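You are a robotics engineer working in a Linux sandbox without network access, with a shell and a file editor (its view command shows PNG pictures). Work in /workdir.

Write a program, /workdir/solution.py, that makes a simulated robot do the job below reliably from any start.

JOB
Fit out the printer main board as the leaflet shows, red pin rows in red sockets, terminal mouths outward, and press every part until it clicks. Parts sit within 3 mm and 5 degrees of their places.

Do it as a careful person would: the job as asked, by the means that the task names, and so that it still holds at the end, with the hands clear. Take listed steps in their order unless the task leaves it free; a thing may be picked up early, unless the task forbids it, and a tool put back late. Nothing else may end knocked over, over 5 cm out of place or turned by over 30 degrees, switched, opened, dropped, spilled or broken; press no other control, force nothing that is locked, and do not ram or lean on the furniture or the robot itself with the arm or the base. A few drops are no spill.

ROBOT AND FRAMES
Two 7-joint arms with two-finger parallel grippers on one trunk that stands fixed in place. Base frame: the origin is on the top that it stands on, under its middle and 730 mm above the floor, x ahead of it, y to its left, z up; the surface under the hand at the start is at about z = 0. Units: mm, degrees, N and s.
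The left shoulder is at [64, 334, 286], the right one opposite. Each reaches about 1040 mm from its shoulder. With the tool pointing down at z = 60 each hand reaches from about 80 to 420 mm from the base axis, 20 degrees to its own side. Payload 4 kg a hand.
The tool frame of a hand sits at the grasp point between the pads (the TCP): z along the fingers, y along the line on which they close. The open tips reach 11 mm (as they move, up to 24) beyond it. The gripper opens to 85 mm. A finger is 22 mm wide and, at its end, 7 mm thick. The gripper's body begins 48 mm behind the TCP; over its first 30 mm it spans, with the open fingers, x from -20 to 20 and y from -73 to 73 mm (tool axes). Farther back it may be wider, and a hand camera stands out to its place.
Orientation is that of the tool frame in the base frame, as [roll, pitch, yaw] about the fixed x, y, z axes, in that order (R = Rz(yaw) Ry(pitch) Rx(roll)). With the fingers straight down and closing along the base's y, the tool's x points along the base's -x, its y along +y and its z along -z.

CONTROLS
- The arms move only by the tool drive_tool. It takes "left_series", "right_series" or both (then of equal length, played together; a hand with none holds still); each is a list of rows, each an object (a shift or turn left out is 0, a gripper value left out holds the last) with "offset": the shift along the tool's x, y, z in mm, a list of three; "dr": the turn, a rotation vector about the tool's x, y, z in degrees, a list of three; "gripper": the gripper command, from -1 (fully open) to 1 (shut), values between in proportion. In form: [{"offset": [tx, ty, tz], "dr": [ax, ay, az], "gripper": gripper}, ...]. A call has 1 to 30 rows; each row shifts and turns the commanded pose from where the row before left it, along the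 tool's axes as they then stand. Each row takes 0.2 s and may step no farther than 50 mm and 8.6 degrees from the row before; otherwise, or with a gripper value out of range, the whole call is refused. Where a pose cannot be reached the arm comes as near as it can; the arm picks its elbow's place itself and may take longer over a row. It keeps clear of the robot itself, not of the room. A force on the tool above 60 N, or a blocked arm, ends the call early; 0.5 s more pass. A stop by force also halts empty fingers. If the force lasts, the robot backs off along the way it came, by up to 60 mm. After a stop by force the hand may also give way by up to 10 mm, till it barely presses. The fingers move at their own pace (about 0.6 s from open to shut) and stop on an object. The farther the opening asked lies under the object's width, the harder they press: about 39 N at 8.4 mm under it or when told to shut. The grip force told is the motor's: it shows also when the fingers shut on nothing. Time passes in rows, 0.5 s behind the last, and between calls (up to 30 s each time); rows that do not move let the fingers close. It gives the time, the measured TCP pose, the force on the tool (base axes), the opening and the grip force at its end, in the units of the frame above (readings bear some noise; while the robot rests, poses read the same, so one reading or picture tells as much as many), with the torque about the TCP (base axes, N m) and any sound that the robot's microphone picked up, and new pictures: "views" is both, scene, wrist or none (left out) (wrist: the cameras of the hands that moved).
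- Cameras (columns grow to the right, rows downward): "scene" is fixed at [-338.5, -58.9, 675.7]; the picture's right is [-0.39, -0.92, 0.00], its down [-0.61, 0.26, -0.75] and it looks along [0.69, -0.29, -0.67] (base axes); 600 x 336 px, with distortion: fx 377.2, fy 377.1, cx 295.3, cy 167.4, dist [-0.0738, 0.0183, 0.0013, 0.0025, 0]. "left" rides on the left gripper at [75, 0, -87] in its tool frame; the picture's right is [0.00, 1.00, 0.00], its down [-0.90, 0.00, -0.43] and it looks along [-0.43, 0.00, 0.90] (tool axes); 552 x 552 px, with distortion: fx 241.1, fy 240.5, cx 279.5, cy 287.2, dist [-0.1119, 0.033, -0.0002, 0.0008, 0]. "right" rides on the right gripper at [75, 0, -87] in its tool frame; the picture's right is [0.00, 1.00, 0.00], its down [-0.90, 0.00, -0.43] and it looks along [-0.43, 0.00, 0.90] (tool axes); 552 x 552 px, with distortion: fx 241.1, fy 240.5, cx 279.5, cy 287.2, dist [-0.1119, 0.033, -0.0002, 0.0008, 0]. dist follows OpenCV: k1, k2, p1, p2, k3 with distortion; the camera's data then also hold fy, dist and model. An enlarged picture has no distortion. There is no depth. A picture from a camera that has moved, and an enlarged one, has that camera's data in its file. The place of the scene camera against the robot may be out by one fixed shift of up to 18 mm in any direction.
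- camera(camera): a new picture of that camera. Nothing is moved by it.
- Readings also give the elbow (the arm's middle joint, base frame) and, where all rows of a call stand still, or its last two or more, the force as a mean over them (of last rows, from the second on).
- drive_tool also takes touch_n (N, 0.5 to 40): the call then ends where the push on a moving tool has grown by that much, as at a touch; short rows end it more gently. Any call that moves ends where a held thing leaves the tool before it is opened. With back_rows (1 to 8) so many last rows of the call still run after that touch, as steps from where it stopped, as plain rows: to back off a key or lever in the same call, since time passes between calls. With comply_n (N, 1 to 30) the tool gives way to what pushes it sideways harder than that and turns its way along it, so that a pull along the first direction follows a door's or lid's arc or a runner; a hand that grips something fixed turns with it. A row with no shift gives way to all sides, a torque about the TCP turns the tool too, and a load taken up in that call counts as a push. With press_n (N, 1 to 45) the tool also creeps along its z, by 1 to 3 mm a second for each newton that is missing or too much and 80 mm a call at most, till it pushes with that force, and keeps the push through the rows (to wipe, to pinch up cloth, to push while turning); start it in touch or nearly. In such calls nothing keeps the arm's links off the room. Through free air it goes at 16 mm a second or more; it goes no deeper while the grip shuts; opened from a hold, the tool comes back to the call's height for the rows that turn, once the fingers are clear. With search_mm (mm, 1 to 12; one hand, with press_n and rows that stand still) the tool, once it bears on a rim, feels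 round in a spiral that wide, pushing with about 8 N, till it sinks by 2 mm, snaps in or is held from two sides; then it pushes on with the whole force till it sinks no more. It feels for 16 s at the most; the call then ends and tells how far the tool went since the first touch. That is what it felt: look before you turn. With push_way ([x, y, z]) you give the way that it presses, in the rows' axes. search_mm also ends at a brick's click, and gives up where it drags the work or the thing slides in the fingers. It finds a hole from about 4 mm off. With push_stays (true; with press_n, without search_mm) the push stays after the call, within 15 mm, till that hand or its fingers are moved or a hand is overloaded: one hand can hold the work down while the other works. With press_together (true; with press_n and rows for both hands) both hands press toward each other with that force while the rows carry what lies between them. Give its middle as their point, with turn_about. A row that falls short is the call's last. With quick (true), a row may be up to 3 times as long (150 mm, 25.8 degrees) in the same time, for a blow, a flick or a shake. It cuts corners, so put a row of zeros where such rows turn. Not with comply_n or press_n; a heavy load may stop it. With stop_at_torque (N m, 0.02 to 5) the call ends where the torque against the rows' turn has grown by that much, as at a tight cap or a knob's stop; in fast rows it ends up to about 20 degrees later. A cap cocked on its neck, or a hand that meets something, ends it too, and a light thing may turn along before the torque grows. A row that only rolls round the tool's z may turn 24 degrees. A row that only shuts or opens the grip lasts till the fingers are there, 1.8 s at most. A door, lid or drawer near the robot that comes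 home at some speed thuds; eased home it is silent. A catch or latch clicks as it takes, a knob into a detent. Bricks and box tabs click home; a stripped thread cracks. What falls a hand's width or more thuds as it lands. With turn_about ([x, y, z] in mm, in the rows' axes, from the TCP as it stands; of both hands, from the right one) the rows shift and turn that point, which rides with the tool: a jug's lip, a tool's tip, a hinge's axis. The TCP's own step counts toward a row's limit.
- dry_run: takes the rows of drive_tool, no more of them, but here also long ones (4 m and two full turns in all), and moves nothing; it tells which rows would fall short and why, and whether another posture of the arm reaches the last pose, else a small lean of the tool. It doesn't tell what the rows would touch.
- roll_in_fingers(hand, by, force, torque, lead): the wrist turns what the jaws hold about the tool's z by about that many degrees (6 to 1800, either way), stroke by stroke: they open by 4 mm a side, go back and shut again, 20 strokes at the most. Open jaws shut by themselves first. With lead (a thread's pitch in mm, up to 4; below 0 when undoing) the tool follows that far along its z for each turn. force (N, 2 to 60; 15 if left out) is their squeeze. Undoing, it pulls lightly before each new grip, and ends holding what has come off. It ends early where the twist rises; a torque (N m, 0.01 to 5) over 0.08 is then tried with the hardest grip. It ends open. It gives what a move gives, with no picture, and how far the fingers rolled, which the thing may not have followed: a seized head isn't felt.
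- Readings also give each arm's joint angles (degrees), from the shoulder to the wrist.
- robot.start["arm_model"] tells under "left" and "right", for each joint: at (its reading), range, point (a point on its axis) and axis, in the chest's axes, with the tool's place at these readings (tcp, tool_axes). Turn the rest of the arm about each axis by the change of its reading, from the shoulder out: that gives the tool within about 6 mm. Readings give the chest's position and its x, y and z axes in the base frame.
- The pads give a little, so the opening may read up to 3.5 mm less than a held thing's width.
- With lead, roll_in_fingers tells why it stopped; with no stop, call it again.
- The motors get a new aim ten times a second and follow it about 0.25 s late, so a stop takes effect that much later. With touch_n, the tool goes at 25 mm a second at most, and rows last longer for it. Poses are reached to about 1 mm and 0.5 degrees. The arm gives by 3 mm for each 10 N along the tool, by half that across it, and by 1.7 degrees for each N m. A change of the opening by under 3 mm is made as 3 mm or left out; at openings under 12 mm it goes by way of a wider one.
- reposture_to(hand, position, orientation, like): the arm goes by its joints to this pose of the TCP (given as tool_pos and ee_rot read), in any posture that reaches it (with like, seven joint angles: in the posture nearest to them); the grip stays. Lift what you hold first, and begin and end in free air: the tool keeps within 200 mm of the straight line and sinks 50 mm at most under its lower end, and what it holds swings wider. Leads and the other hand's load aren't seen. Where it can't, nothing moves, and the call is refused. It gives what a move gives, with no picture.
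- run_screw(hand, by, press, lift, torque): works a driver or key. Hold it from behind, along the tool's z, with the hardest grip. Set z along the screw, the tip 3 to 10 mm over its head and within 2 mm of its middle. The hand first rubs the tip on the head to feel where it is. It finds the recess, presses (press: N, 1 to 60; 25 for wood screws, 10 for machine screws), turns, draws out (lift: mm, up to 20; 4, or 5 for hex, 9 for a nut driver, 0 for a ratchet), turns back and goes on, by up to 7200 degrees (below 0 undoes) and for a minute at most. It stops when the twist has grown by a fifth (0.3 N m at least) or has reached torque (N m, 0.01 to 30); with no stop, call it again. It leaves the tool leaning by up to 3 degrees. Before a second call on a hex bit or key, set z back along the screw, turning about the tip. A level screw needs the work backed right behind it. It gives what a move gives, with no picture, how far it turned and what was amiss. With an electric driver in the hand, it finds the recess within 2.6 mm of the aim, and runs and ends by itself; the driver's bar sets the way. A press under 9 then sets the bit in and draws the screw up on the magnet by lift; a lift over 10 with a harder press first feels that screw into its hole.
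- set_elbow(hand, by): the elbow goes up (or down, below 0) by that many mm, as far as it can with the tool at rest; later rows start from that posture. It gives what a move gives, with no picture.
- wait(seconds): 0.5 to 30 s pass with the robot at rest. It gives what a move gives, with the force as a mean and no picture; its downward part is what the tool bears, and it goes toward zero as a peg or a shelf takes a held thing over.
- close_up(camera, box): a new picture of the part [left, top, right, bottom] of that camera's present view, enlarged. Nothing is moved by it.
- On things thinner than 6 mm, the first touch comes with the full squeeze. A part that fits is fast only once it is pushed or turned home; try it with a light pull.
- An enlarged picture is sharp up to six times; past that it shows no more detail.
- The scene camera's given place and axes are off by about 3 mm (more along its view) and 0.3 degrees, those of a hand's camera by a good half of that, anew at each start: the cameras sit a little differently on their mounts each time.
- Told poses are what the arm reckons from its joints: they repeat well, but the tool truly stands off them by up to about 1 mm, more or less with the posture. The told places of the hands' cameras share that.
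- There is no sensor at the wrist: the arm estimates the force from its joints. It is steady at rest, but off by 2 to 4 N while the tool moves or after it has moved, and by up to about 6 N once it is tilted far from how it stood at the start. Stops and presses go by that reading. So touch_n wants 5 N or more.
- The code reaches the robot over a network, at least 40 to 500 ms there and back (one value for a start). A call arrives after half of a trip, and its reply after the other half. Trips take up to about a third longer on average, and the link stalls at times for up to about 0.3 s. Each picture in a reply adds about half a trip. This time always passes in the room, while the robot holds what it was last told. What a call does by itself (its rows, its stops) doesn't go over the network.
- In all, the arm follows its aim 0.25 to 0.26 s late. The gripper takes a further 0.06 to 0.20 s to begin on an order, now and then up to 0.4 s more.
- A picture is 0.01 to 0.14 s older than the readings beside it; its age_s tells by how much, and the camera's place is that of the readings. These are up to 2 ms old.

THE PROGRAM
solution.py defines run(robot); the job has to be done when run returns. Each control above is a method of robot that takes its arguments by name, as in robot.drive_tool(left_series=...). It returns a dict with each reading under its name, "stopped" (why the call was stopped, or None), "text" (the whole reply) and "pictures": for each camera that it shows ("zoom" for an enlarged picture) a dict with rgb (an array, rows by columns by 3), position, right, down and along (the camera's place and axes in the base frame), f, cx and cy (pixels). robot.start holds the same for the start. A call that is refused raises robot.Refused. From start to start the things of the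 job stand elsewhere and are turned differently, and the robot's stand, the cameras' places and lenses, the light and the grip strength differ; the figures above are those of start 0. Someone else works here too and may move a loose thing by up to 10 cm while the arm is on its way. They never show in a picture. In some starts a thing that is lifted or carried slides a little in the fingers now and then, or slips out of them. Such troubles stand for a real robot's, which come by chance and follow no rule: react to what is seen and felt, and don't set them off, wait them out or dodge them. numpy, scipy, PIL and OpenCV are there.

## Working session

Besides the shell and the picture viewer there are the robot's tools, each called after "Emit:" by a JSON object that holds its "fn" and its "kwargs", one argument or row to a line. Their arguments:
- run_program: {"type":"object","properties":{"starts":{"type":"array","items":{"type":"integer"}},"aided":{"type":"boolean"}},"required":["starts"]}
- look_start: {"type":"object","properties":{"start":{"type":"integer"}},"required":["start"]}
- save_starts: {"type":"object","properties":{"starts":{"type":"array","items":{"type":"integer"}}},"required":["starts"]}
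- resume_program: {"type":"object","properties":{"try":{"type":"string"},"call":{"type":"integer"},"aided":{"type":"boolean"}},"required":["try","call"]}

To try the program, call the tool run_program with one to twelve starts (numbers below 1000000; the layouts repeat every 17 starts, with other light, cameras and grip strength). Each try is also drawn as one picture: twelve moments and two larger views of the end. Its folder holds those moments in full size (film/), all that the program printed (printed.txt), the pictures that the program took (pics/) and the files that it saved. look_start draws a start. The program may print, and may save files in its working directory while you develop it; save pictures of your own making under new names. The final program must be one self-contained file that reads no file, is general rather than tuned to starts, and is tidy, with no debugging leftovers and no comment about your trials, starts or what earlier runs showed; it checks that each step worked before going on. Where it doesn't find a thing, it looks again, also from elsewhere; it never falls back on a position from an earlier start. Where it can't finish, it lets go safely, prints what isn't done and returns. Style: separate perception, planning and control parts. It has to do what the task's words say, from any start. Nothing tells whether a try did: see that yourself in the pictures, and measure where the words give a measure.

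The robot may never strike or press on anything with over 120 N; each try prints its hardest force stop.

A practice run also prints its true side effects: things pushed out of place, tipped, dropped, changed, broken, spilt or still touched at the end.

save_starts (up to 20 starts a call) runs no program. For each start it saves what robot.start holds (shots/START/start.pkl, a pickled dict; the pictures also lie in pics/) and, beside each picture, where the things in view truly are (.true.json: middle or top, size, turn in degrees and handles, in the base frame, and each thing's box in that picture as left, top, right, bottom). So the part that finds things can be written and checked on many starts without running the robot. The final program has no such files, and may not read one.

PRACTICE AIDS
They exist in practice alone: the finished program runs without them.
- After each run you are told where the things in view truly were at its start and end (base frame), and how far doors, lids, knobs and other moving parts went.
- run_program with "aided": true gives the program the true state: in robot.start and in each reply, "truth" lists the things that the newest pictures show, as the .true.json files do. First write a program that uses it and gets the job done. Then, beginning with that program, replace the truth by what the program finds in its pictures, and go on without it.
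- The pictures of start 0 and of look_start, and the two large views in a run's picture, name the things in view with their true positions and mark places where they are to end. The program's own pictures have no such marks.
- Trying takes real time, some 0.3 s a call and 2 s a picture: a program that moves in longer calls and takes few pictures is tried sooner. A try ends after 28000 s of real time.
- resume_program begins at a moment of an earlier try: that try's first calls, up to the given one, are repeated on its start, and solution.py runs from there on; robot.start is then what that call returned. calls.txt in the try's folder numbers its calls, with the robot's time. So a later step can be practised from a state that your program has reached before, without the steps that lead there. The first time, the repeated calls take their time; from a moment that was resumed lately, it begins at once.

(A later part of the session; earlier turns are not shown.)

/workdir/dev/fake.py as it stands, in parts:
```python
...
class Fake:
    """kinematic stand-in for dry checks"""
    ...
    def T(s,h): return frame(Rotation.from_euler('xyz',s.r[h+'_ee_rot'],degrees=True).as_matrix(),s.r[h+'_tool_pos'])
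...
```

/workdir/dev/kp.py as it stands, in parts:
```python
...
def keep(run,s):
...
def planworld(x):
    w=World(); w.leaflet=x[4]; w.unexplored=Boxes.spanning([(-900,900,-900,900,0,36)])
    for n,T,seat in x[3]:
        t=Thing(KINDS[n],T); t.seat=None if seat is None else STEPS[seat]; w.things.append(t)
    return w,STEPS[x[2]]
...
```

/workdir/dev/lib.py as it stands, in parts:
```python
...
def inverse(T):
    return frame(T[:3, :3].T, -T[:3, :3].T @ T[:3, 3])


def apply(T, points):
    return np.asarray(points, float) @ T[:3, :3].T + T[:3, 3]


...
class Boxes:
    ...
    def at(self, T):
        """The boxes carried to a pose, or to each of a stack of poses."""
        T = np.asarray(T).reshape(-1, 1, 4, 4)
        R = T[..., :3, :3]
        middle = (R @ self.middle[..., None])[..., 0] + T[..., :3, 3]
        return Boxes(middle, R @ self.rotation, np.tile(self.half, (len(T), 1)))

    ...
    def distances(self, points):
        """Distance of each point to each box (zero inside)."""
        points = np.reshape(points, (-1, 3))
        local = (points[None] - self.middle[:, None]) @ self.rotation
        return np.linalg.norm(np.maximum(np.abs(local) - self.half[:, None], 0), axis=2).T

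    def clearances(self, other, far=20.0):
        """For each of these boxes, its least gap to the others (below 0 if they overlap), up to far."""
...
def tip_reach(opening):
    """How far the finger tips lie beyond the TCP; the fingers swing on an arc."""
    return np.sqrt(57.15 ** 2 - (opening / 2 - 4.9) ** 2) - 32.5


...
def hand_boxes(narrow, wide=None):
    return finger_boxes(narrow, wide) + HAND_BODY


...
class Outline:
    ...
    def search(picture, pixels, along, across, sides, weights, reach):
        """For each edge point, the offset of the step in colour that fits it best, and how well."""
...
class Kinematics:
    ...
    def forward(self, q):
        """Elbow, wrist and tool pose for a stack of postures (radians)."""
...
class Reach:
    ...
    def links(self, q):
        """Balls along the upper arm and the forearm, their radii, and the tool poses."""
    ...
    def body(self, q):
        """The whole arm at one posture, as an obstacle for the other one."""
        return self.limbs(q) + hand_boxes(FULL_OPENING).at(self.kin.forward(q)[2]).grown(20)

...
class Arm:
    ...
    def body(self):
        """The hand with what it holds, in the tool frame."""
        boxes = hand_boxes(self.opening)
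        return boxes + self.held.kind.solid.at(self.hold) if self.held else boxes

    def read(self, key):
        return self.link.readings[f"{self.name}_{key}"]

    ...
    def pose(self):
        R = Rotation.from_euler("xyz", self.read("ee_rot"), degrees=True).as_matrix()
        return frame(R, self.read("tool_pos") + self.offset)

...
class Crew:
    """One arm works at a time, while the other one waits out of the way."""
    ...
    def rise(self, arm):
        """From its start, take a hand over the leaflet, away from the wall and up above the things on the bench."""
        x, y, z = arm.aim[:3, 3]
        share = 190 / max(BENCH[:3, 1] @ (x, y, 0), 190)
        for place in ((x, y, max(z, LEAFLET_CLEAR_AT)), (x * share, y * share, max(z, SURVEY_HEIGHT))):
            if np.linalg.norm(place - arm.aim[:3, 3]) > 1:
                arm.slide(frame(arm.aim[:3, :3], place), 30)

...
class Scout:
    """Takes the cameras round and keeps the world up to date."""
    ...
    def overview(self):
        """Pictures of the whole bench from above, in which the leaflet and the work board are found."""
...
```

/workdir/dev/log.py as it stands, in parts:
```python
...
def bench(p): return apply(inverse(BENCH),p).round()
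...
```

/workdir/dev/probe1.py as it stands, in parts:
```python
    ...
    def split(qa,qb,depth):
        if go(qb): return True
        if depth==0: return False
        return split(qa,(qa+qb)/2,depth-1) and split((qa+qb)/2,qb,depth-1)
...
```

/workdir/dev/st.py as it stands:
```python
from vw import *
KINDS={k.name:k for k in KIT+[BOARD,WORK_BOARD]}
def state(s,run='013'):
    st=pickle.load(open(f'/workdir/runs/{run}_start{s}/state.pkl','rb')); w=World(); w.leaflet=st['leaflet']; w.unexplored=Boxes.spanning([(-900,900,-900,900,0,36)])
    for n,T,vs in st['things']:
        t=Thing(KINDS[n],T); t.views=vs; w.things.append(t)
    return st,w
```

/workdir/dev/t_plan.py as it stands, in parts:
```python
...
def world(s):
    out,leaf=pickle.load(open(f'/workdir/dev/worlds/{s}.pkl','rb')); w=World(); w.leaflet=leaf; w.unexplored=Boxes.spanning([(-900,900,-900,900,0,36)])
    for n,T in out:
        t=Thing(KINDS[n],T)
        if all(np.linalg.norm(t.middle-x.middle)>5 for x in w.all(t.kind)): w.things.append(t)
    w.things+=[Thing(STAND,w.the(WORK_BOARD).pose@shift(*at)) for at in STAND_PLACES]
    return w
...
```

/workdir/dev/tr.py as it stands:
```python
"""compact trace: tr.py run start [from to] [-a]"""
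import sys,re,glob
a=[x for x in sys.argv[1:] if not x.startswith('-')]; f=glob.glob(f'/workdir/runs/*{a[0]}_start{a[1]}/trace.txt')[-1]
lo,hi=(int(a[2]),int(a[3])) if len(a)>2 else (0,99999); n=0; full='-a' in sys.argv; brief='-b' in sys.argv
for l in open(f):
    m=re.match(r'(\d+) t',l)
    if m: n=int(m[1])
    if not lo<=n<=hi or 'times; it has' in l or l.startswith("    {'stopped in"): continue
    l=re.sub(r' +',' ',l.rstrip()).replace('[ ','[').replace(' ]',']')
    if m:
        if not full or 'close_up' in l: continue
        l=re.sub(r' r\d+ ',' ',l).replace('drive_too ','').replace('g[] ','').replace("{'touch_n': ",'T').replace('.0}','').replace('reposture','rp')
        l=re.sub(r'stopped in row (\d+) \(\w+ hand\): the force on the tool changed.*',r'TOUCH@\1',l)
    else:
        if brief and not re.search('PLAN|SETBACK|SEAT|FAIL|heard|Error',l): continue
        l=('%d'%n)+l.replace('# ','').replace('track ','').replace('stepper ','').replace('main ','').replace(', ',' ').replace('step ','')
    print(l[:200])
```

```bash
cd /workdir; python3 dev/tr.py 018 13 34 45 -a | cut -c1-150; python3 dev/tr.py 018 6 34 43 -a | cut -c1-150;  python3 dev/tr.py 018 6 76 87 -a | cut -c1-150; python3 dev/tr.py 018 6 112 125 -a | cut -c1-170; python3 dev/tr.py 018 6 170 180 -a | cut -c1-150
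```

```text
34 radio module m 0.78 s 0.62 [-0.37 0.16 -0.02] [0.7 2.1 -0.2] err [0.3 0.93 0.23] tilt 7/7
34 board m 0.76 s 0.53 [-0.26 0.06 0.25] [0.1 -0.0 0.0] err [0.9 0.9 0.17] tilt 7/7
35 t95.3 r 1 rows [0.96 0.19 0.63] T9 -> p[180.9 -445.9 82.8] F[0.4 1.5 0.] gap 34.0
36 t97.1 r 6 rows [-7.68 0.23 20.61] T9 -> p[182.7 -444.7 61.3] F[-0.3 0.6 0.1] gap 34.0
37 t100.9 r 25 rows [-8.73 0.26 23.43] T6 -> p[183.1 -443.9 49.2] F[-0.3 1.1 1.] gap 34.0 TOUCH@16
38 radio module m 0.79 s 0.64 [-0.46 0.06 0.01] [0.3 2.6 -0.3] err [1.16 0.82 0.33] tilt 6/8
38 board m 0.76 s 0.48 [0.44 -0.15 0.15] [-0.0 -0.3 0.2] err [1.01 0.6 0.3] tilt 7/7
38 rel [-0.6 -0.23 6.3] [-0.5 0.7 -0.3] aside 0.74
39 t102.8 r 4 rows [-2.1 0.06 5.62] -> p[183.3 -443.7 48.1] F[-2.1 -1.7 14.7] gap 34.0
40 t104.2 r 4 rows [-2.1 0.06 5.62] -> p[183.8 -443.4 46.1] F[-2. -2.1 28.6] gap 34.0
41 t105.3 r 3 rows [-1.43 0.04 3.83] -> p[184.1 -443.2 43.5] F[-1.6 -2.4 31.7] gap 34.0
41 {'heard': 'snap'}
42 t106.7 r 4 rows [3.59 -0.11 -9.64] -> p[184.1 -443.2 43.6] F[1.3 1.3 3.7] gap 34.0
43 t108.2 r 1 rows [0 0 0] g[0.04] -> p[183.9 -443.1 43.4] F[0.4 2. 0.2] gap 41.6
44 t109.8 r 5 rows [13.92 -0.41 -37.36] -> p[179.9 -446.7 83.3] F[-0.3 2. -0.9] gap 41.6
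45 board m 0.81 s 0.54 [-0.15 -0.08 -0.06] [0.0 0.0 -0.1] err [0.85 0.62 0.23] tilt 7/7
45 radio module m 0.90 s 0.69 [-0.52 0.1 0.57] [0.1 1.3 -0.1] err [0.67 0.66 0.27] tilt 7/8
45 rel [-0.85 0.18 1.22] [-0.4 2.4 -0.2] aside 0.93
45 rel [-0.85 0.18 1.22] [-0.4 2.4 -0.2] aside 0.93
45 SEAT radio module True
45 PLAN fan bridge fan bridge t0 l w48 s8 -8>-1 [201 87] c12.2 [185. -64. 25.] 2s
34 t78.8 rp l -> p[259.7 -243.4 119.2] F[2.4 1.7 -0.3] gap 19.4
35 t80.2 rp l -> p[259.7 -243.6 84.] F[0.3 2.8 2.7] gap 19.4
36 red fuse m 0.96 s 0.88 [0.11 0.01 -0.22] [0.7 -0.4 -0.0] err [-0.94 -1.73 -0.33] tilt 1/0
36 board m 0.71 s 0.54 [1.11 0.07 0.21] [0.1 0.0 0.1] err [-0.08 -0.78 -0.29] tilt 0/0
37 t82.3 l 1 rows [0.42 1.22 -0.12] T9 -> p[260.9 -244. 83.6] F[1.8 1.8 1.6] gap 19.4
38 t83.9 l 3 rows [5.84 0.08 9.79] T9 -> p[260.8 -244.4 72.4] F[0.5 0.5 2.2] gap 19.4
39 t89.1 l 26 rows [13.1 0.18 21.99] T6 -> p[260.4 -244. 58.] F[1.2 1.7 1.6] gap 19.4 TOUCH@21
40 red fuse m 0.68 s 0.58 [0.08 -0.85 -0.15] [-2.5 -0.3 -0.1] err [-0.9 -1.96 0.35] tilt 3/2
40 board m 0.63 s 0.45 [0.01 -0.11 0.08] [0.0 -0.0 -0.0] err [-0.16 -0.87 -0.21] tilt 0/0
40 rel [-0.39 -1.25 4.25] [-3.4 -0.1 -0.0] aside 1.32
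41 t91.7 l 4 rows [-13.33 -0.18 -22.38] -> p[260.9 -243.5 85.1] F[3.7 2.2 -4.2] gap 19.4
42 red fuse m 0.93 s 0.83 [0.11 -0.5 -0.09] [-1.9 -0.6 -0.0] err [-1.24 -1.07 -0.04] tilt 2/1
42 board m 0.50 s 0.09 FAIL [0.37 0.5 0.14] [1.9 -0.7 0.3] err [-2.38 -4.15 -18.09] tilt 2/22
42 SETBACK the board is not where it was
43 t93.8 l 1 rows [0 0 0] g[1.0] -> p[260.7 -243.7 84.6] F[2.8 1.4 -3.5] gap 19.4
76 red fuse m 0.90 s 0.81 [-0.03 0.38 -0.01] [6.0 0.1 -0.0] err [-0.93 -1.75 -0.71] tilt 7/0
76 board m 0.62 s 0.51 [-0.03 -0.21 -0.24] [-0.1 0.0 0.0] err [-0.27 -1.22 -0.43] tilt 0/0
77 t176.9 l 2 rows [3.56 -0.04 -0.21] T9 -> p[274.8 -279.9 76.8] F[1.3 0.6 2.3] gap 19.4
78 t178.4 l 3 rows [8.9 -0.01 7.12] T9 -> p[275. -279.2 64.9] F[3. 1.7 2.6] gap 19.4
79 t183.1 l 26 rows [19.99 -0.03 16.] T6 -> p[275.6 -279.8 51.6] F[2.9 1.4 3.8] gap 19.4 TOUCH@19
80 red fuse m 0.37 s 0.53 [0.01 0.45 -0.04] [5.9 -0.3 0.0] err [-1.13 -1.69 -0.61] tilt 1/7
80 board m 0.58 s 0.43 [-0.21 -0.37 -0.27] [0.0 -0.0 -0.1] err [-0.71 -1.21 -0.69] tilt 0/0
80 rel [0.78 0.18 4.79] [-0.5 -0.5 0.2] aside 0.81
81 t185.6 l 3 rows [4.68 -0.01 3.75] -> p[275.8 -279.8 51.4] F[1.9 4.1 11.3] gap 19.4
82 t187.2 l 3 rows [4.68 -0.01 3.75] -> p[275.9 -279.9 51.2] F[1.4 7.9 17.6] gap 19.4
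83 t188.7 l 3 rows [4.68 -0.01 3.75] -> p[275.7 -280.5 46.9] F[2.2 8.2 21.4] gap 19.4
83 {'the left forearm leant on something up to 8 N': '' 'heard': 'snap'}
84 t190.6 l 5 rows [-10.39 0.01 -8.31] -> p[276. -279.2 47.3] F[2.2 -0.1 3.] gap 19.4
85 t192.5 l 1 rows [0 0 0] g[0.38] -> p[276. -279.2 47.2] F[2.8 1. 3.1] gap 25.8
86 t194.4 l 5 rows [-25.28 0.04 -20.23] -> p[275.9 -278.9 79.2] F[2.8 4.3 0.8] gap 25.8
87 board m 0.61 s 0.48 [-0.04 1.31 0.32] [0.1 -0.0 -0.3] err [-0.63 -1.53 -0.37] tilt 0/0
87 red fuse m 0.91 s 0.66 [-0.13 -0.41 0.26] [-0.3 0.4 0.2] err [-0.94 -0.98 -0.39] tilt 0/0
87 rel [0.3 -0.63 0.71] [-0.6 0.1 0.6] aside 0.80
87 rel [0.3 -0.63 0.71] [-0.6 0.1 0.6] aside 0.80
87 SEAT red fuse True
87 PLAN yellow fuse yellow fuse t87 r w19 s82 4>-2 [574 27] c31.2 [363. 121. 2.] 2s
112 t261.2 r 1 rows [0.37 -0.09 0.27] T9 -> p[425.5 -418.3 73.] F[-1.6 -0.3 1.4] gap 25.8
113 t264.1 r 10 rows [-35.9 0.37 17.64] T9 -> p[425. -418.2 32.4] F[-0.3 -2.4 0.1] gap 25.8
114 t265.5 r 1 rows [0 0 0] g[1.0] -> p[425. -418.4 32.8] F[-0.5 -2.3 1.1] gap 19.4
115 t267.4 r 5 rows [35.71 -0.37 -17.55] -> p[425.2 -417.6 72.3] F[-0.9 -2.2 1.4] gap 19.4
116 t274.4 rp r -> p[418. -360.9 89.9] F[-1.7 0.2 0.9] gap 19.4
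117 t277.3 rp r -> p[415.8 -341.5 85.4] F[-1.4 -2.2 0.5] gap 19.4
118 yellow fuse m 0.94 s 0.82 [0.33 0.04 -0.16] [2.7 -1.5 0.1] err [-0.42 0.95 0.49] tilt 3/2
118 fuse stand m 0.81 s 0.66 [-0.95 -0.08 0.03] [-0.0 0.0 -0.2]
119 t279.2 r 1 rows [1.19 1.57 0.01] T9 -> p[413.4 -340.5 85.3] F[-0.1 -0.3 2.4] gap 19.4
120 t281.2 r 6 rows [9.07 0.56 19.37] T9 -> p[413.7 -341.5 63.5] F[-0.3 -1.2 2.3] gap 0.0 stopped in row 6 (right hand): the held thing left the tool; the commanded pose 
121 yellow fuse m 0.00 s 0.00 FAIL [0.0 0.0 0.0] [0.0 0.0 -0.0] err [-33.42 11.01 19.72] tilt 3/180
121 SETBACK the yellow fuse is not in the fingers as it should be
122 t283.4 r 3 rows [-9.28 -0.57 -19.8] -> p[413.5 -341.5 85.5] F[-1.3 -1.5 1.] gap 0.0
123 t284.5 r 1 rows [0 0 0] g[1.0] -> p[413.3 -341.5 85.1] F[-1.3 -1.5 1.] gap 0.0
124 t285.6 r 1 rows [0 0 0] g[1.0] -> p[413.3 -341.6 85.1] F[-1.4 -1.4 0.9] gap 0.0
125 t286.9 r 1 rows [0 0 0] g[0.84] -> p[413.3 -341.5 85.1] F[-1.3 -1.5 0.9] gap 8.0
125 SETBACK the yellow fuse is not in the fingers as it should be
170 t404.0 rp r -> p[446.1 -350.1 74.9] F[1.3 0.5 2.3] gap 25.1
171 yellow fuse m 0.99 s 0.93 [1.0 0.14 1.18] [0.4 -0.7 -0.0] err [-0.78 1.12 0.23] tilt 86/87
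172 t405.7 r 1 rows [-0.46 -0.58 -0.89] T9 -> p[446.9 -349.1 75.4] F[-0.8 -0.5 0.3] gap 25.1
173 t408.6 r 10 rows [-33.29 0.04 22.18] T9 -> p[447.3 -349.2 35.9] F[-0.9 -3.2 1.9] gap 25.1
174 t410.0 r 1 rows [0 0 0] g[1.0] -> p[447.3 -349.1 36.1] F[-1. -3.1 2.2] gap 19.4
175 t412.0 r 5 rows [33.18 -0.04 -22.1] -> p[446.7 -348.9 75.7] F[-0.6 1.1 2.8] gap 19.4
176 t415.2 rp r -> p[429.4 -346.7 120.1] F[-0.4 -1.1 0.4] gap 19.4
176 SETBACK the right arm refused a move: it found no way there; nothing moved
177 t416.8 r 1 rows [0 0 0] g[1.0] -> p[429.4 -346.2 119.7] F[0.3 -0.8 -0.1] gap 19.4
178 t418.8 rp r -> p[439.1 -351.2 109.8] F[0. -0.2 0.5] gap 0.0 stopped (right hand): the held thing left the tool; the commanded pose is now the meas
178 {'stopped (right hand)': 'the held thing left the tool; the commanded pose is now the measured one'}
178 SETBACK the right arm stopped on its way: stopped (right hand): the held thing left the tool; the commanded pose is now the measured one
179 t419.9 r 1 rows [0 0 0] g[1.0] -> p[439.2 -351.5 109.6] F[-0.2 -1. -0.4] gap 0.0
180 t421.7 r 1 rows [0 0 0] g[0.84] -> p[439.2 -351.5 109.5] F[-0.2 -1. -0.4] gap 8.0
180 SETBACK the right arm refused a move: it found no way there; nothing moved
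```

```bash
cd /workdir/dev; python3 kp.py 018 6 36:red 40:red 80:red 87:red 118:yel 40:main
```

```text
(no output)
```

View /workdir/dev/o.png

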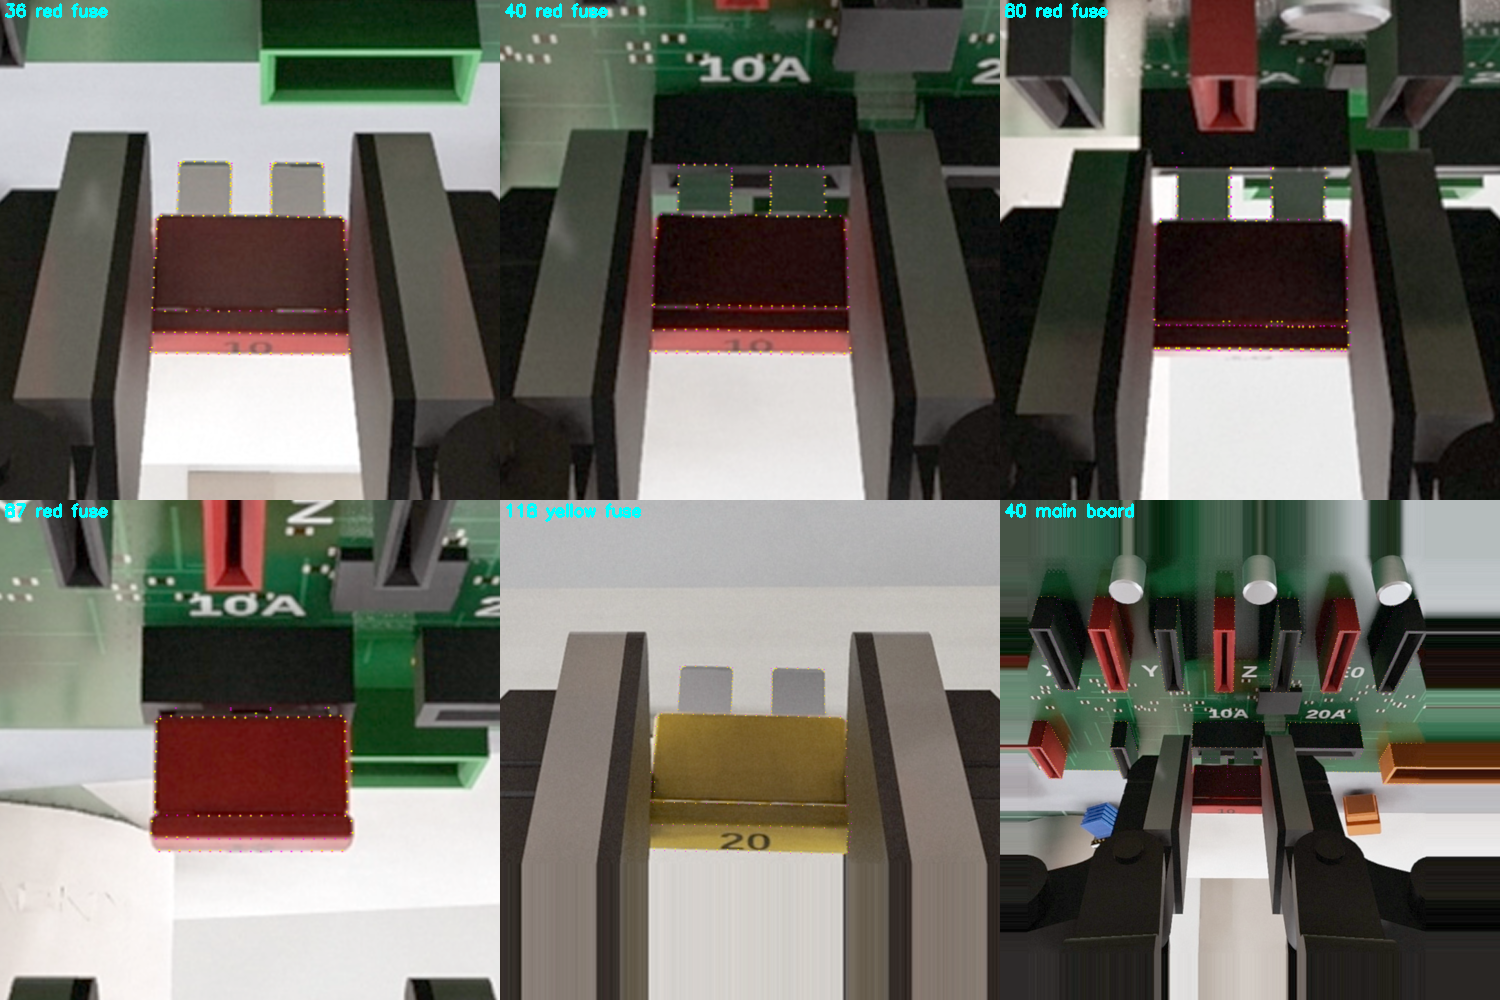

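```bash
cd /workdir/dev; export OMP_NUM_THREADS=1; cat > t16.py <<'E'
from kp import *
K=keep('018',6)
for x in K:
    if x[1]=='track' and 'fuse' in x[2] and 'stand' not in x[2] and x[4].opening<21:
        v=x[4]; hold=inverse(v.tool)@x[-3]; 
        cap=apply(hold,[(0,y,z) for y,z in((-2.6,16.6),(2.6,16.6),(2.6,18.9),(-2.6,18.9))]); body=apply(hold,[(0,y,z) for y,z in((-1.9,6.6),(1.9,6.6))])
        print(x[0],x[2],'tip %.1f'%tip_reach(v.opening),'cap',cap[:,[0,2]].tolist().__repr__()[:0],cap[:,[0,2]].ravel(),'body',body[:,[0,2]].ravel())
E
python3 t16.py; grep -n "finger_force" ../runs/018_start6/texts.txt | sed -n '228,236p'; sed -n '/^--- 120$/,/^--- 121$/p' ../runs/018_start6/texts.txt | cut -c1-250; ls ../runs/018_start6/film | head -20
```

```text
15 red fuse tip 24.4 cap  [ -8.86  25.96  -8.38  20.78 -10.67  20.57 -11.15  25.75] body [ 1.16 26.19  1.51 22.4 ]
36 red fuse tip 24.4 cap  [-12.76  23.95  -8.29  21.28  -9.47  19.31 -13.94  21.97] body [-7.03 32.17 -3.77 30.22]
40 red fuse tip 24.4 cap  [-12.81  23.74  -8.2   21.33  -9.27  19.29 -13.87  21.71] body [-7.54 32.27 -4.17 30.51]
42 red fuse tip 24.4 cap  [-12.67  23.62  -8.09  21.16  -9.18  19.13 -13.76  21.6 ] body [-7.32 32.1  -3.97 30.3 ]
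76 red fuse tip 24.4 cap  [-12.28  26.45  -9.02  22.4  -10.82  20.96 -14.07  25.02] body [-4.04 32.17 -1.66 29.2 ]
80 red fuse tip 24.4 cap  [-12.19  26.41  -8.93  22.36 -10.72  20.91 -13.98  24.96] body [-3.96 32.13 -1.58 29.17]
101 yellow fuse tip 24.4 cap  [ 1.37 25.98  2.05 20.82 -0.24 20.52 -0.91 25.68] body [11.37 26.58 11.87 22.82]
118 yellow fuse tip 24.4 cap  [-12.85  22.93  -8.14  20.72  -9.11  18.64 -13.82  20.84] body [-7.97 31.68 -4.53 30.07]
121 yellow fuse tip 24.4 cap  [-12.29  22.37  -7.48  20.39  -8.36  18.26 -13.16  20.24] body [-7.82 31.35 -4.31 29.9 ]
161 yellow fuse tip 24.5 cap  [-3.15 29.87 -8.01 31.7  -7.2  33.85 -2.33 32.02] body [ -7.33  20.76 -10.88  22.1 ]
2442:right_finger_force: 49.3
2455:left_finger_force: 0.1
2463:right_finger_force: 49.7
2476:left_finger_force: 0.0
2484:right_finger_force: 50.1
2499:left_finger_force: 0.1
2508:right_finger_force: 0.0
2521:left_finger_force: 0.0
2529:right_finger_force: 0.0
--- 120
t: 281.2
left_tool_pos: [250.7, 151.0, 349.8]
left_ee_rot: [180.0, 0.0, -135.1]
left_contact_force: [1.5, -1.4, 0.4]
left_torque: [-0.07, 0.22, 0.09]
left_finger_gap: 25.8
left_finger_force: 0.1
left_joint angles: [-34.4, -14.6, -58.5, 103.5, -12.4, 84.4, 113.1]
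left_elbow: [-35.9, 273.9, 692.2]
right_tool_pos: [413.7, -341.5, 63.5]
right_ee_rot: [-178.5, 25.2, -134.9]
right_contact_force: [-0.3, -1.2, 2.3]
right_torque: [0.14, 0.07, -0.01]
right_finger_gap: 0.0
right_finger_force: 39.0
right_joint angles: [-20.9, 29.7, 0.7, 138.4, 89.6, -22.7, 154.3]
right_elbow: [253.2, -410.1, 651.1]
right joints allow a turn about the tool's z of: [330.0, -20.0]
chest position: [0.0, -0.0, 285.7]
chest axes: [[1.0, 0.0, 0.0], [0.0, 1.0, 0.0], [0.0, 0.0, 1.0]]
stopped in row 6 (right hand): the held thing left the tool; the commanded pose is now the measured one
--- 121
00_0s.png
01_28s.png
02_59s.png
03_84s.png
04_110s.png
05_140s.png
06_194s.png
07_246s.png
08_313s.png
09_400s.png
10_522s.png
11_647s.png
```

```bash
cd /workdir/dev; export OMP_NUM_THREADS=1; cat > t17.py <<'E'
from kp import *
from fake import Fake
import re
K=keep('018',6); x=[x for x in K if x[1]=='plan' and x[0]==65][0]; w,seat=planworld(x); c=Crew(Fake(6),w); a=c.arms['left']
txt=open('/workdir/runs/018_start6/texts.txt').read()
for n in (75,79,81,82,83,84):
    b=txt.split(f'--- {n}\n')[1]; q=np.radians(eval(re.search(r'left_joint angles: (.*)',b)[1])); e,wr,T=a.reach.kin.forward(q)
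    balls,radii,_=a.reach.links(q[None])
    print(n,np.degrees(q),'elbow',bench(e[0]),'wrist',bench(wr[0]),'tcp',bench(T[0][:3,3]))
    print('   leaflet',w.leaflet.distances(balls[0]).min(axis=1)-radii,'hand',hand_boxes(19).at(T[0]).clearances(w.leaflet,50).min().round(1),'room',(w.room.distances(balls[0]).min(axis=1)-radii)[5:])
print(bench(w.leaflet.middle),w.leaflet.half)
print([t for t in Fake(6).start['truth'] if 'leaflet' in t['name']][0])
E
python3 t17.py; sed -n '/^--- 83$/,/^--- 84$/p' ../runs/018_start6/texts.txt | tail -5 | cut -c1-250
```

```text
the left forearm leant on something, up to 8 N
chest position: [0.0, -0.0, 285.7]
chest axes: [[1.0, 0.0, 0.0002], [0.0, 1.0, -0.0001], [-0.0002, 0.0001, 1.0]]
heard: snap
--- 84Traceback (most recent call last):
  File "/workdir/dev/t17.py", line 9, in <module>
    print(n,np.degrees(q),'elbow',bench(e[0]),'wrist',bench(wr[0]),'tcp',bench(T[0][:3,3]))
                                  ^^^^^
NameError: name 'bench' is not defined. Did you mean: 'Reach'?
```

View /workdir/runs/018_start6/film/06_194s.png

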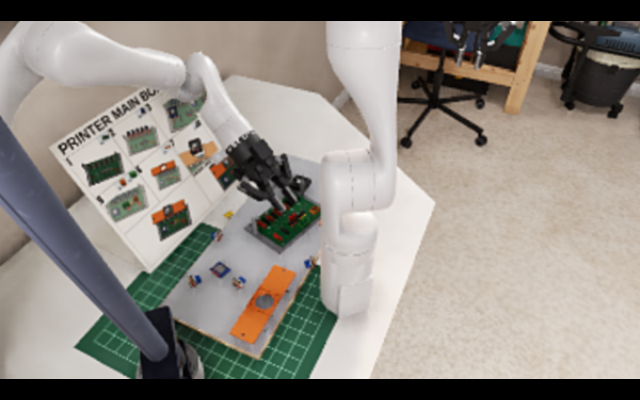

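```bash
cd /workdir/dev; export OMP_NUM_THREADS=1; sed -i '1a from log import bench' t17.py; python3 t17.py
```

```text
75 [ 56.5  64.7  12.7  58.  -56.8  78.7 -56.6] elbow [184. 211. 466.] wrist [451. 204. 299.] tcp [392.  -6.  79.]
   leaflet [220.1 168.5 135.  131.4 152.3 127.9 102.1  75.2  42. ] hand 44.4 room [145.4 155.3 159.2 151.2]
79 [ 52.4  69.9   8.8  56.7 -60.   79.5 -51.6] elbow [202. 237. 430.] wrist [456. 231. 244.] tcp [393.  -3.  52.]
   leaflet [214.3 153.8 108.1  94.5 108.8  79.7  51.6  26.4  -9.3] hand 12.2 room [119.8 129.2 132.6 124. ]
81 [ 52.3  70.2   8.7  56.3 -59.9  79.8 -51.7] elbow [203. 237. 428.] wrist [457. 231. 242.] tcp [393.  -3.  51.]
   leaflet [214.  153.2 106.9  92.7 106.7  77.8  50.   25.1 -10.5] hand 11.3 room [119.3 128.7 132.2 123.6]
82 [ 52.1  70.4   8.5  56.  -59.9  80.1 -51.4] elbow [204. 238. 427.] wrist [458. 232. 241.] tcp [393.  -3.  51.]
   leaflet [213.8 152.6 105.8  91.2 104.8  76.   48.2  23.5 -12.1] hand 10.4 room [118.  127.5 131.  122.5]
83 [ 52.   71.    8.3  55.7 -60.   80.  -51.2] elbow [205. 239. 423.] wrist [458. 233. 236.] tcp [393.  -4.  47.]
   leaflet [213.4 151.4 103.5  88.  100.8  72.1  45.   20.7 -14.9] hand 8.2 room [117.6 127.3 130.9 122.5]
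84 [ 52.4  70.2   8.7  56.6 -59.5  79.1 -51.7] elbow [203. 236. 428.] wrist [456. 231. 241.] tcp [393.  -2.  47.]
   leaflet [214.1 153.3 107.1  93.  107.   78.   50.2  25.3 -10.4] hand 9.7 room [120.  129.5 133.  124.5]
[[372. 249. 121.]
 [377. 323. 110.]] [[222.   21.5 160.5]
 [222.   35.  110. ]]
{'name': 'main board leaflet', 'centre': [445.0, -79.0, 133.0], 'size': [420.0, 193.0, 265.0], 'yaw': -49.0, 'tilt': 0, 'foot_top_z': [0.0, 265.0], 'box': [133, -34, 602, 403]}
```

```bash
cd /workdir; python3 dev/tr.py 018 9 299 312 -a | cut -c1-150; python3 dev/tr.py 018 9 365 374 -a | cut -c1-150; cd dev; python3 kp.py 018 9 311:main! 311:step! 366:step 369:step 317:step
```

```text
299 driver m 0.80 s 0.72 [-1.3 0.15 -0.18] [0.1 6.5 -0.1] err [-0.79 -0.9 -0.23] tilt 6/0
299 board m 0.83 s 0.51 [0.19 0.08 -0.17] [-0.2 -0.1 -0.1] err [-0.2 -0.22 0.2] tilt 0/0
300 t613.2 l 2 rows [2.83 0.12 0.38] T9 -> p[277.6 -228.9 93.2] F[1.1 2.1 2.1] gap 12.8
301 t614.4 l 3 rows [1.34 0.06 11.93] T9 -> p[277.5 -228.3 80.5] F[0.5 0.9 2.2] gap 12.8
302 t618.5 l 25 rows [2.8 0.13 24.84] T6 -> p[277.6 -228.8 69.5] F[0. 1.3 1.6] gap 12.8 TOUCH@17
303 driver m 0.66 s 0.64 [-1.25 0.14 0.02] [0.0 6.0 -0.2] err [-0.64 -0.13 0.37] tilt 0/6
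303 board m 0.83 s 0.44 [-0.19 -0.28 0.07] [0.1 -0.1 0.0] err [-0.61 -0.31 0.28] tilt 0/0
303 rel [0.27 0.1 6.14] [-0.2 -0.3 0.0] aside 0.29
304 t620.5 l 3 rows [0.67 0.03 5.96] -> p[277.7 -228.9 69.4] F[-1.4 4.8 11.] gap 12.8
305 t621.7 l 3 rows [0.67 0.03 5.96] -> p[279.4 -230.3 68.2] F[-0.8 5.7 16.4] gap 12.8
306 t623.0 l 3 rows [0.67 0.03 5.96] -> p[279.4 -230.4 68.2] F[-2.5 10.4 26.7] gap 12.8
307 t624.3 l 3 rows [0.53 0.03 4.74] -> p[279.1 -232.2 59.4] F[-0.7 4.7 18.3] gap 12.8
308 t626.0 l 5 rows [-1.42 -0.07 -12.6] -> p[278.8 -230.1 59.5] F[2.2 -0.7 1.8] gap 12.8
309 t627.0 l 1 rows [0 0 0] g[0.53] -> p[278. -229. 58.7] F[1.4 1. 0.2] gap 20.0
310 t628.7 l 5 rows [-3.82 -0.18 -33.94] -> p[278.7 -229. 93.5] F[1.4 -1.4 0.3] gap 20.0
311 board m 0.76 s 0.40 [-1.66 0.36 -0.01] [-0.0 0.2 0.3] err [-0.48 0.06 0.27] tilt 0/0
311 driver m 0.03 s 0.14 FAIL [-0.98 0.81 -1.19] [0.9 6.9 0.7] err [19.41 -19.38 -4.55] tilt 6/0
311 SETBACK the driver did not stay in its seat
311 SETBACK the driver did not stay in its seat
312 t632.1 rp l -> p[284.5 -231.9 203.2] F[0.7 1. 0.2] gap 20.0
365 t763.6 l 5 rows [-0.36 -0.08 -34.7] -> p[213.3 -98.4 80.9] F[0.5 2.7 1.1] gap 27.2
366 driver m 0.83 s 0.84 [-1.61 0.43 -4.09] [-0.5 0.2 0.0] err [1.61 -0.62 6.13] tilt 104/104
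366 PLAN driver driver t104 l w20 s60 -44>54 [200 79] c11.6 [223. 83. 25.] 1s
367 t768.6 rp l -> p[207.6 -97.9 90.1] F[1.7 1.6 3.5] gap 27.2
368 t772.1 rp l -> p[200.3 -97.6 78.7] F[0.3 4.6 1.3] gap 27.2
369 driver m 0.68 s 0.77 [0.32 0.12 9.17] [-0.4 0.1 0.3] err [-7.35 -0.36 4.2] tilt 104/104
370 t773.9 l 3 rows [7.72 0.35 -4.94] T9 -> p[191.9 -97.8 76.7] F[1. 2.9 1.2] gap 27.2
371 t776.6 l 10 rows [27.87 0.14 28.69] T9 -> p[191.5 -97.8 36.7] F[-0.3 2.7 4.] gap 27.2
372 t778.2 l 1 rows [0 0 0] g[1.0] -> p[190. -98.3 36.7] F[-1.9 2.5 5.5] gap 0.0
373 t779.5 l 1 rows [0 0 0] g[0.38] -> p[191. -97.8 36.8] F[-2.1 2.2 3.4] gap 26.0
373 SETBACK the fingers did not close on the driver
374 t781.4 l 6 rows [-29.2 -0.15 -30.07] -> p[192.5 -97.3 78.1] F[-0.7 1.9 -0.3] gap 26.0
374 SETBACK the fingers did not close on the driver
```

View /workdir/dev/o.png

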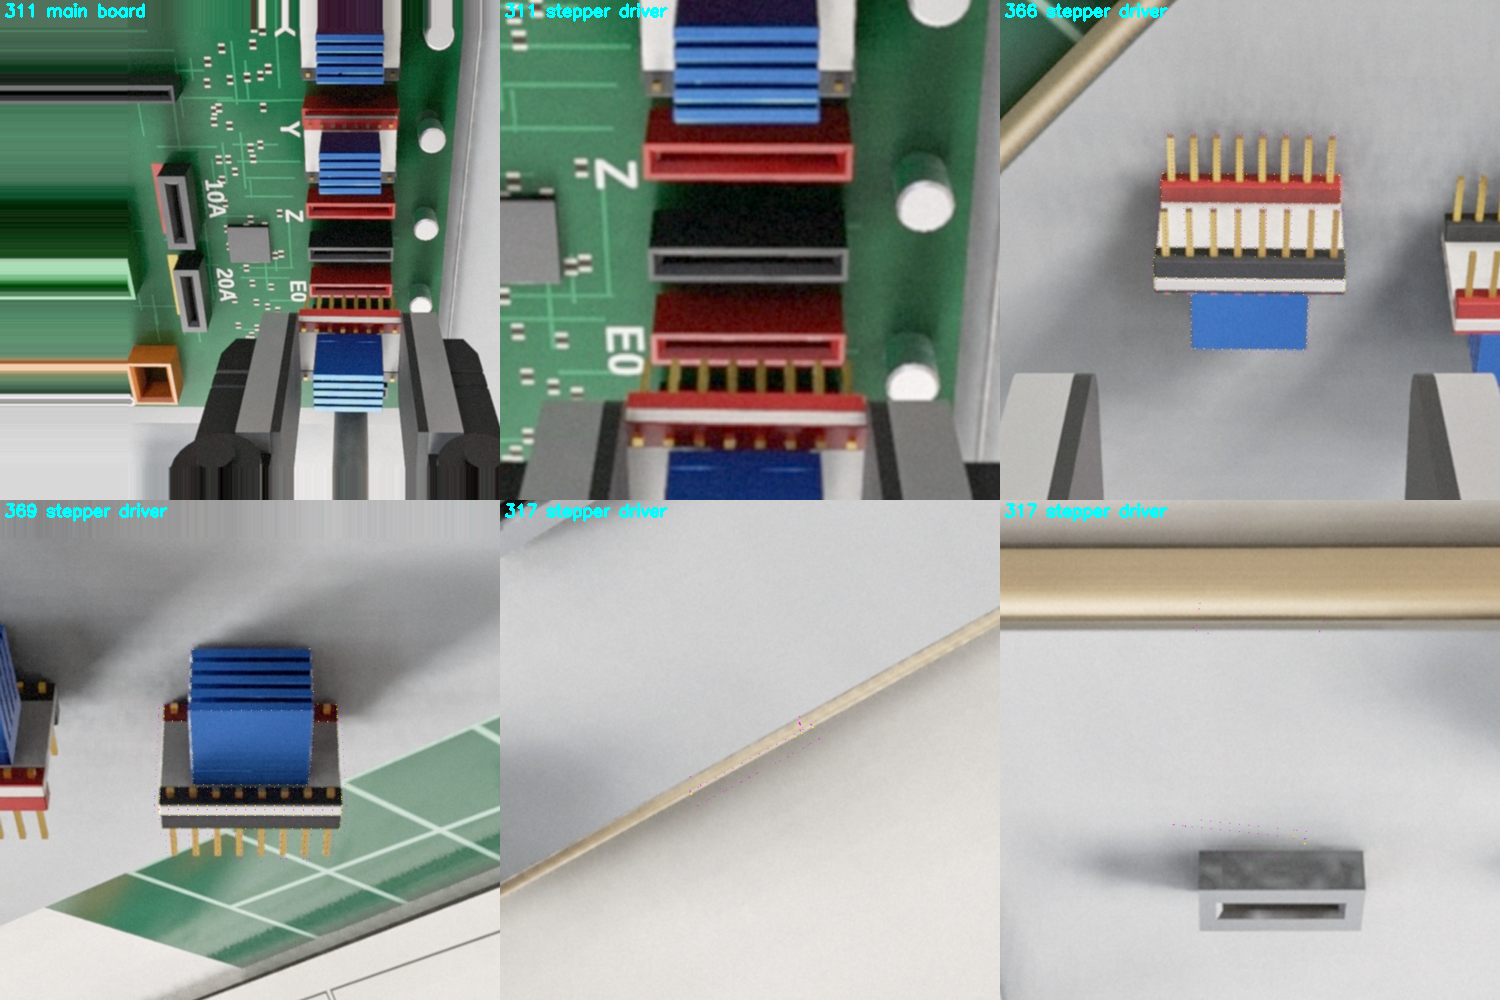

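```bash
cd /workdir; python3 dev/tr.py 018 9 360 365 -a | cut -c1-150; for n in 308 309 310; do sed -n "/^--- $n\$/,/^--- $((n+1))\$/p" runs/018_start9/texts.txt | grep left_finger; done | tr '\n' ' '; cd dev; export OMP_NUM_THREADS=1; cat > t18.py <<'E'
from t_plan import *
np.set_printoptions(precision=0,suppress=True,linewidth=170)
for s in map(int,sys.argv[1:]):
    w=world(s); f=Fake(s); c=Crew(f,w); sc=Scout(c)
    for a in c.arms.values(): c.rise(a)
    for r in range(4):
        t0=time.time(); n=f.n
        try: sc.overview(); print(s,r,'ok',f.n-n,'%.1fs'%(time.time()-t0))
        except Setback as e: print(s,r,e,np.degrees(c.arms['left'].posture),apply(inverse(BENCH),c.arms['left'].pose[:3,3]),'%.1fs'%(time.time()-t0)); sc.rounds+=1
E
python3 t18.py 0 6
```

```text
360 driver m 0.83 s 0.82 [0.04 -0.07 -0.25] [0.1 -0.1 0.1] err [-1.9 -0.43 0.42] tilt 104/104
361 t756.9 l 1 rows [0.13 -0.06 -0.32] T9 -> p[213.6 -98.8 79.2] F[0.1 3. 2.6] gap 20.5
362 t759.4 l 9 rows [0.36 0.08 35.] T9 -> p[214.2 -98.6 46.3] F[1.3 2.9 6.9] gap 20.5
363 t760.9 l 13 rows [0.13 0.03 13.] T6 -> p[213.9 -98.4 46.3] F[0.7 2.4 5.8] gap 20.5 TOUCH@4
364 t761.9 l 1 rows [0 0 0] g[0.35] -> p[213.7 -98. 45.8] F[0.3 1.7 4.7] gap 27.2
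365 t763.6 l 5 rows [-0.36 -0.08 -34.7] -> p[213.3 -98.4 80.9] F[0.5 2.7 1.1] gap 27.2
left_finger_gap: 12.8 left_finger_force: 38.2 left_finger_gap: 20.0 left_finger_force: 0.1 left_finger_gap: 20.0 left_finger_force: 0.7 0 0 ok 9 0.6s
0 1 no free way for the left arm [ 67.  49.  10.  24.  -8. 107.  72.] [390.  65. 345.] 11.8s
0 2 ok 11 0.6s
0 3 ok 9 0.7s
6 0 ok 9 0.6s
6 1 no free way for the left arm [ 67.  49.  10.  24.  -8. 107.  72.] [390.  65. 345.] 11.3s
6 2 ok 11 0.6s
6 3 ok 9 0.4s
```

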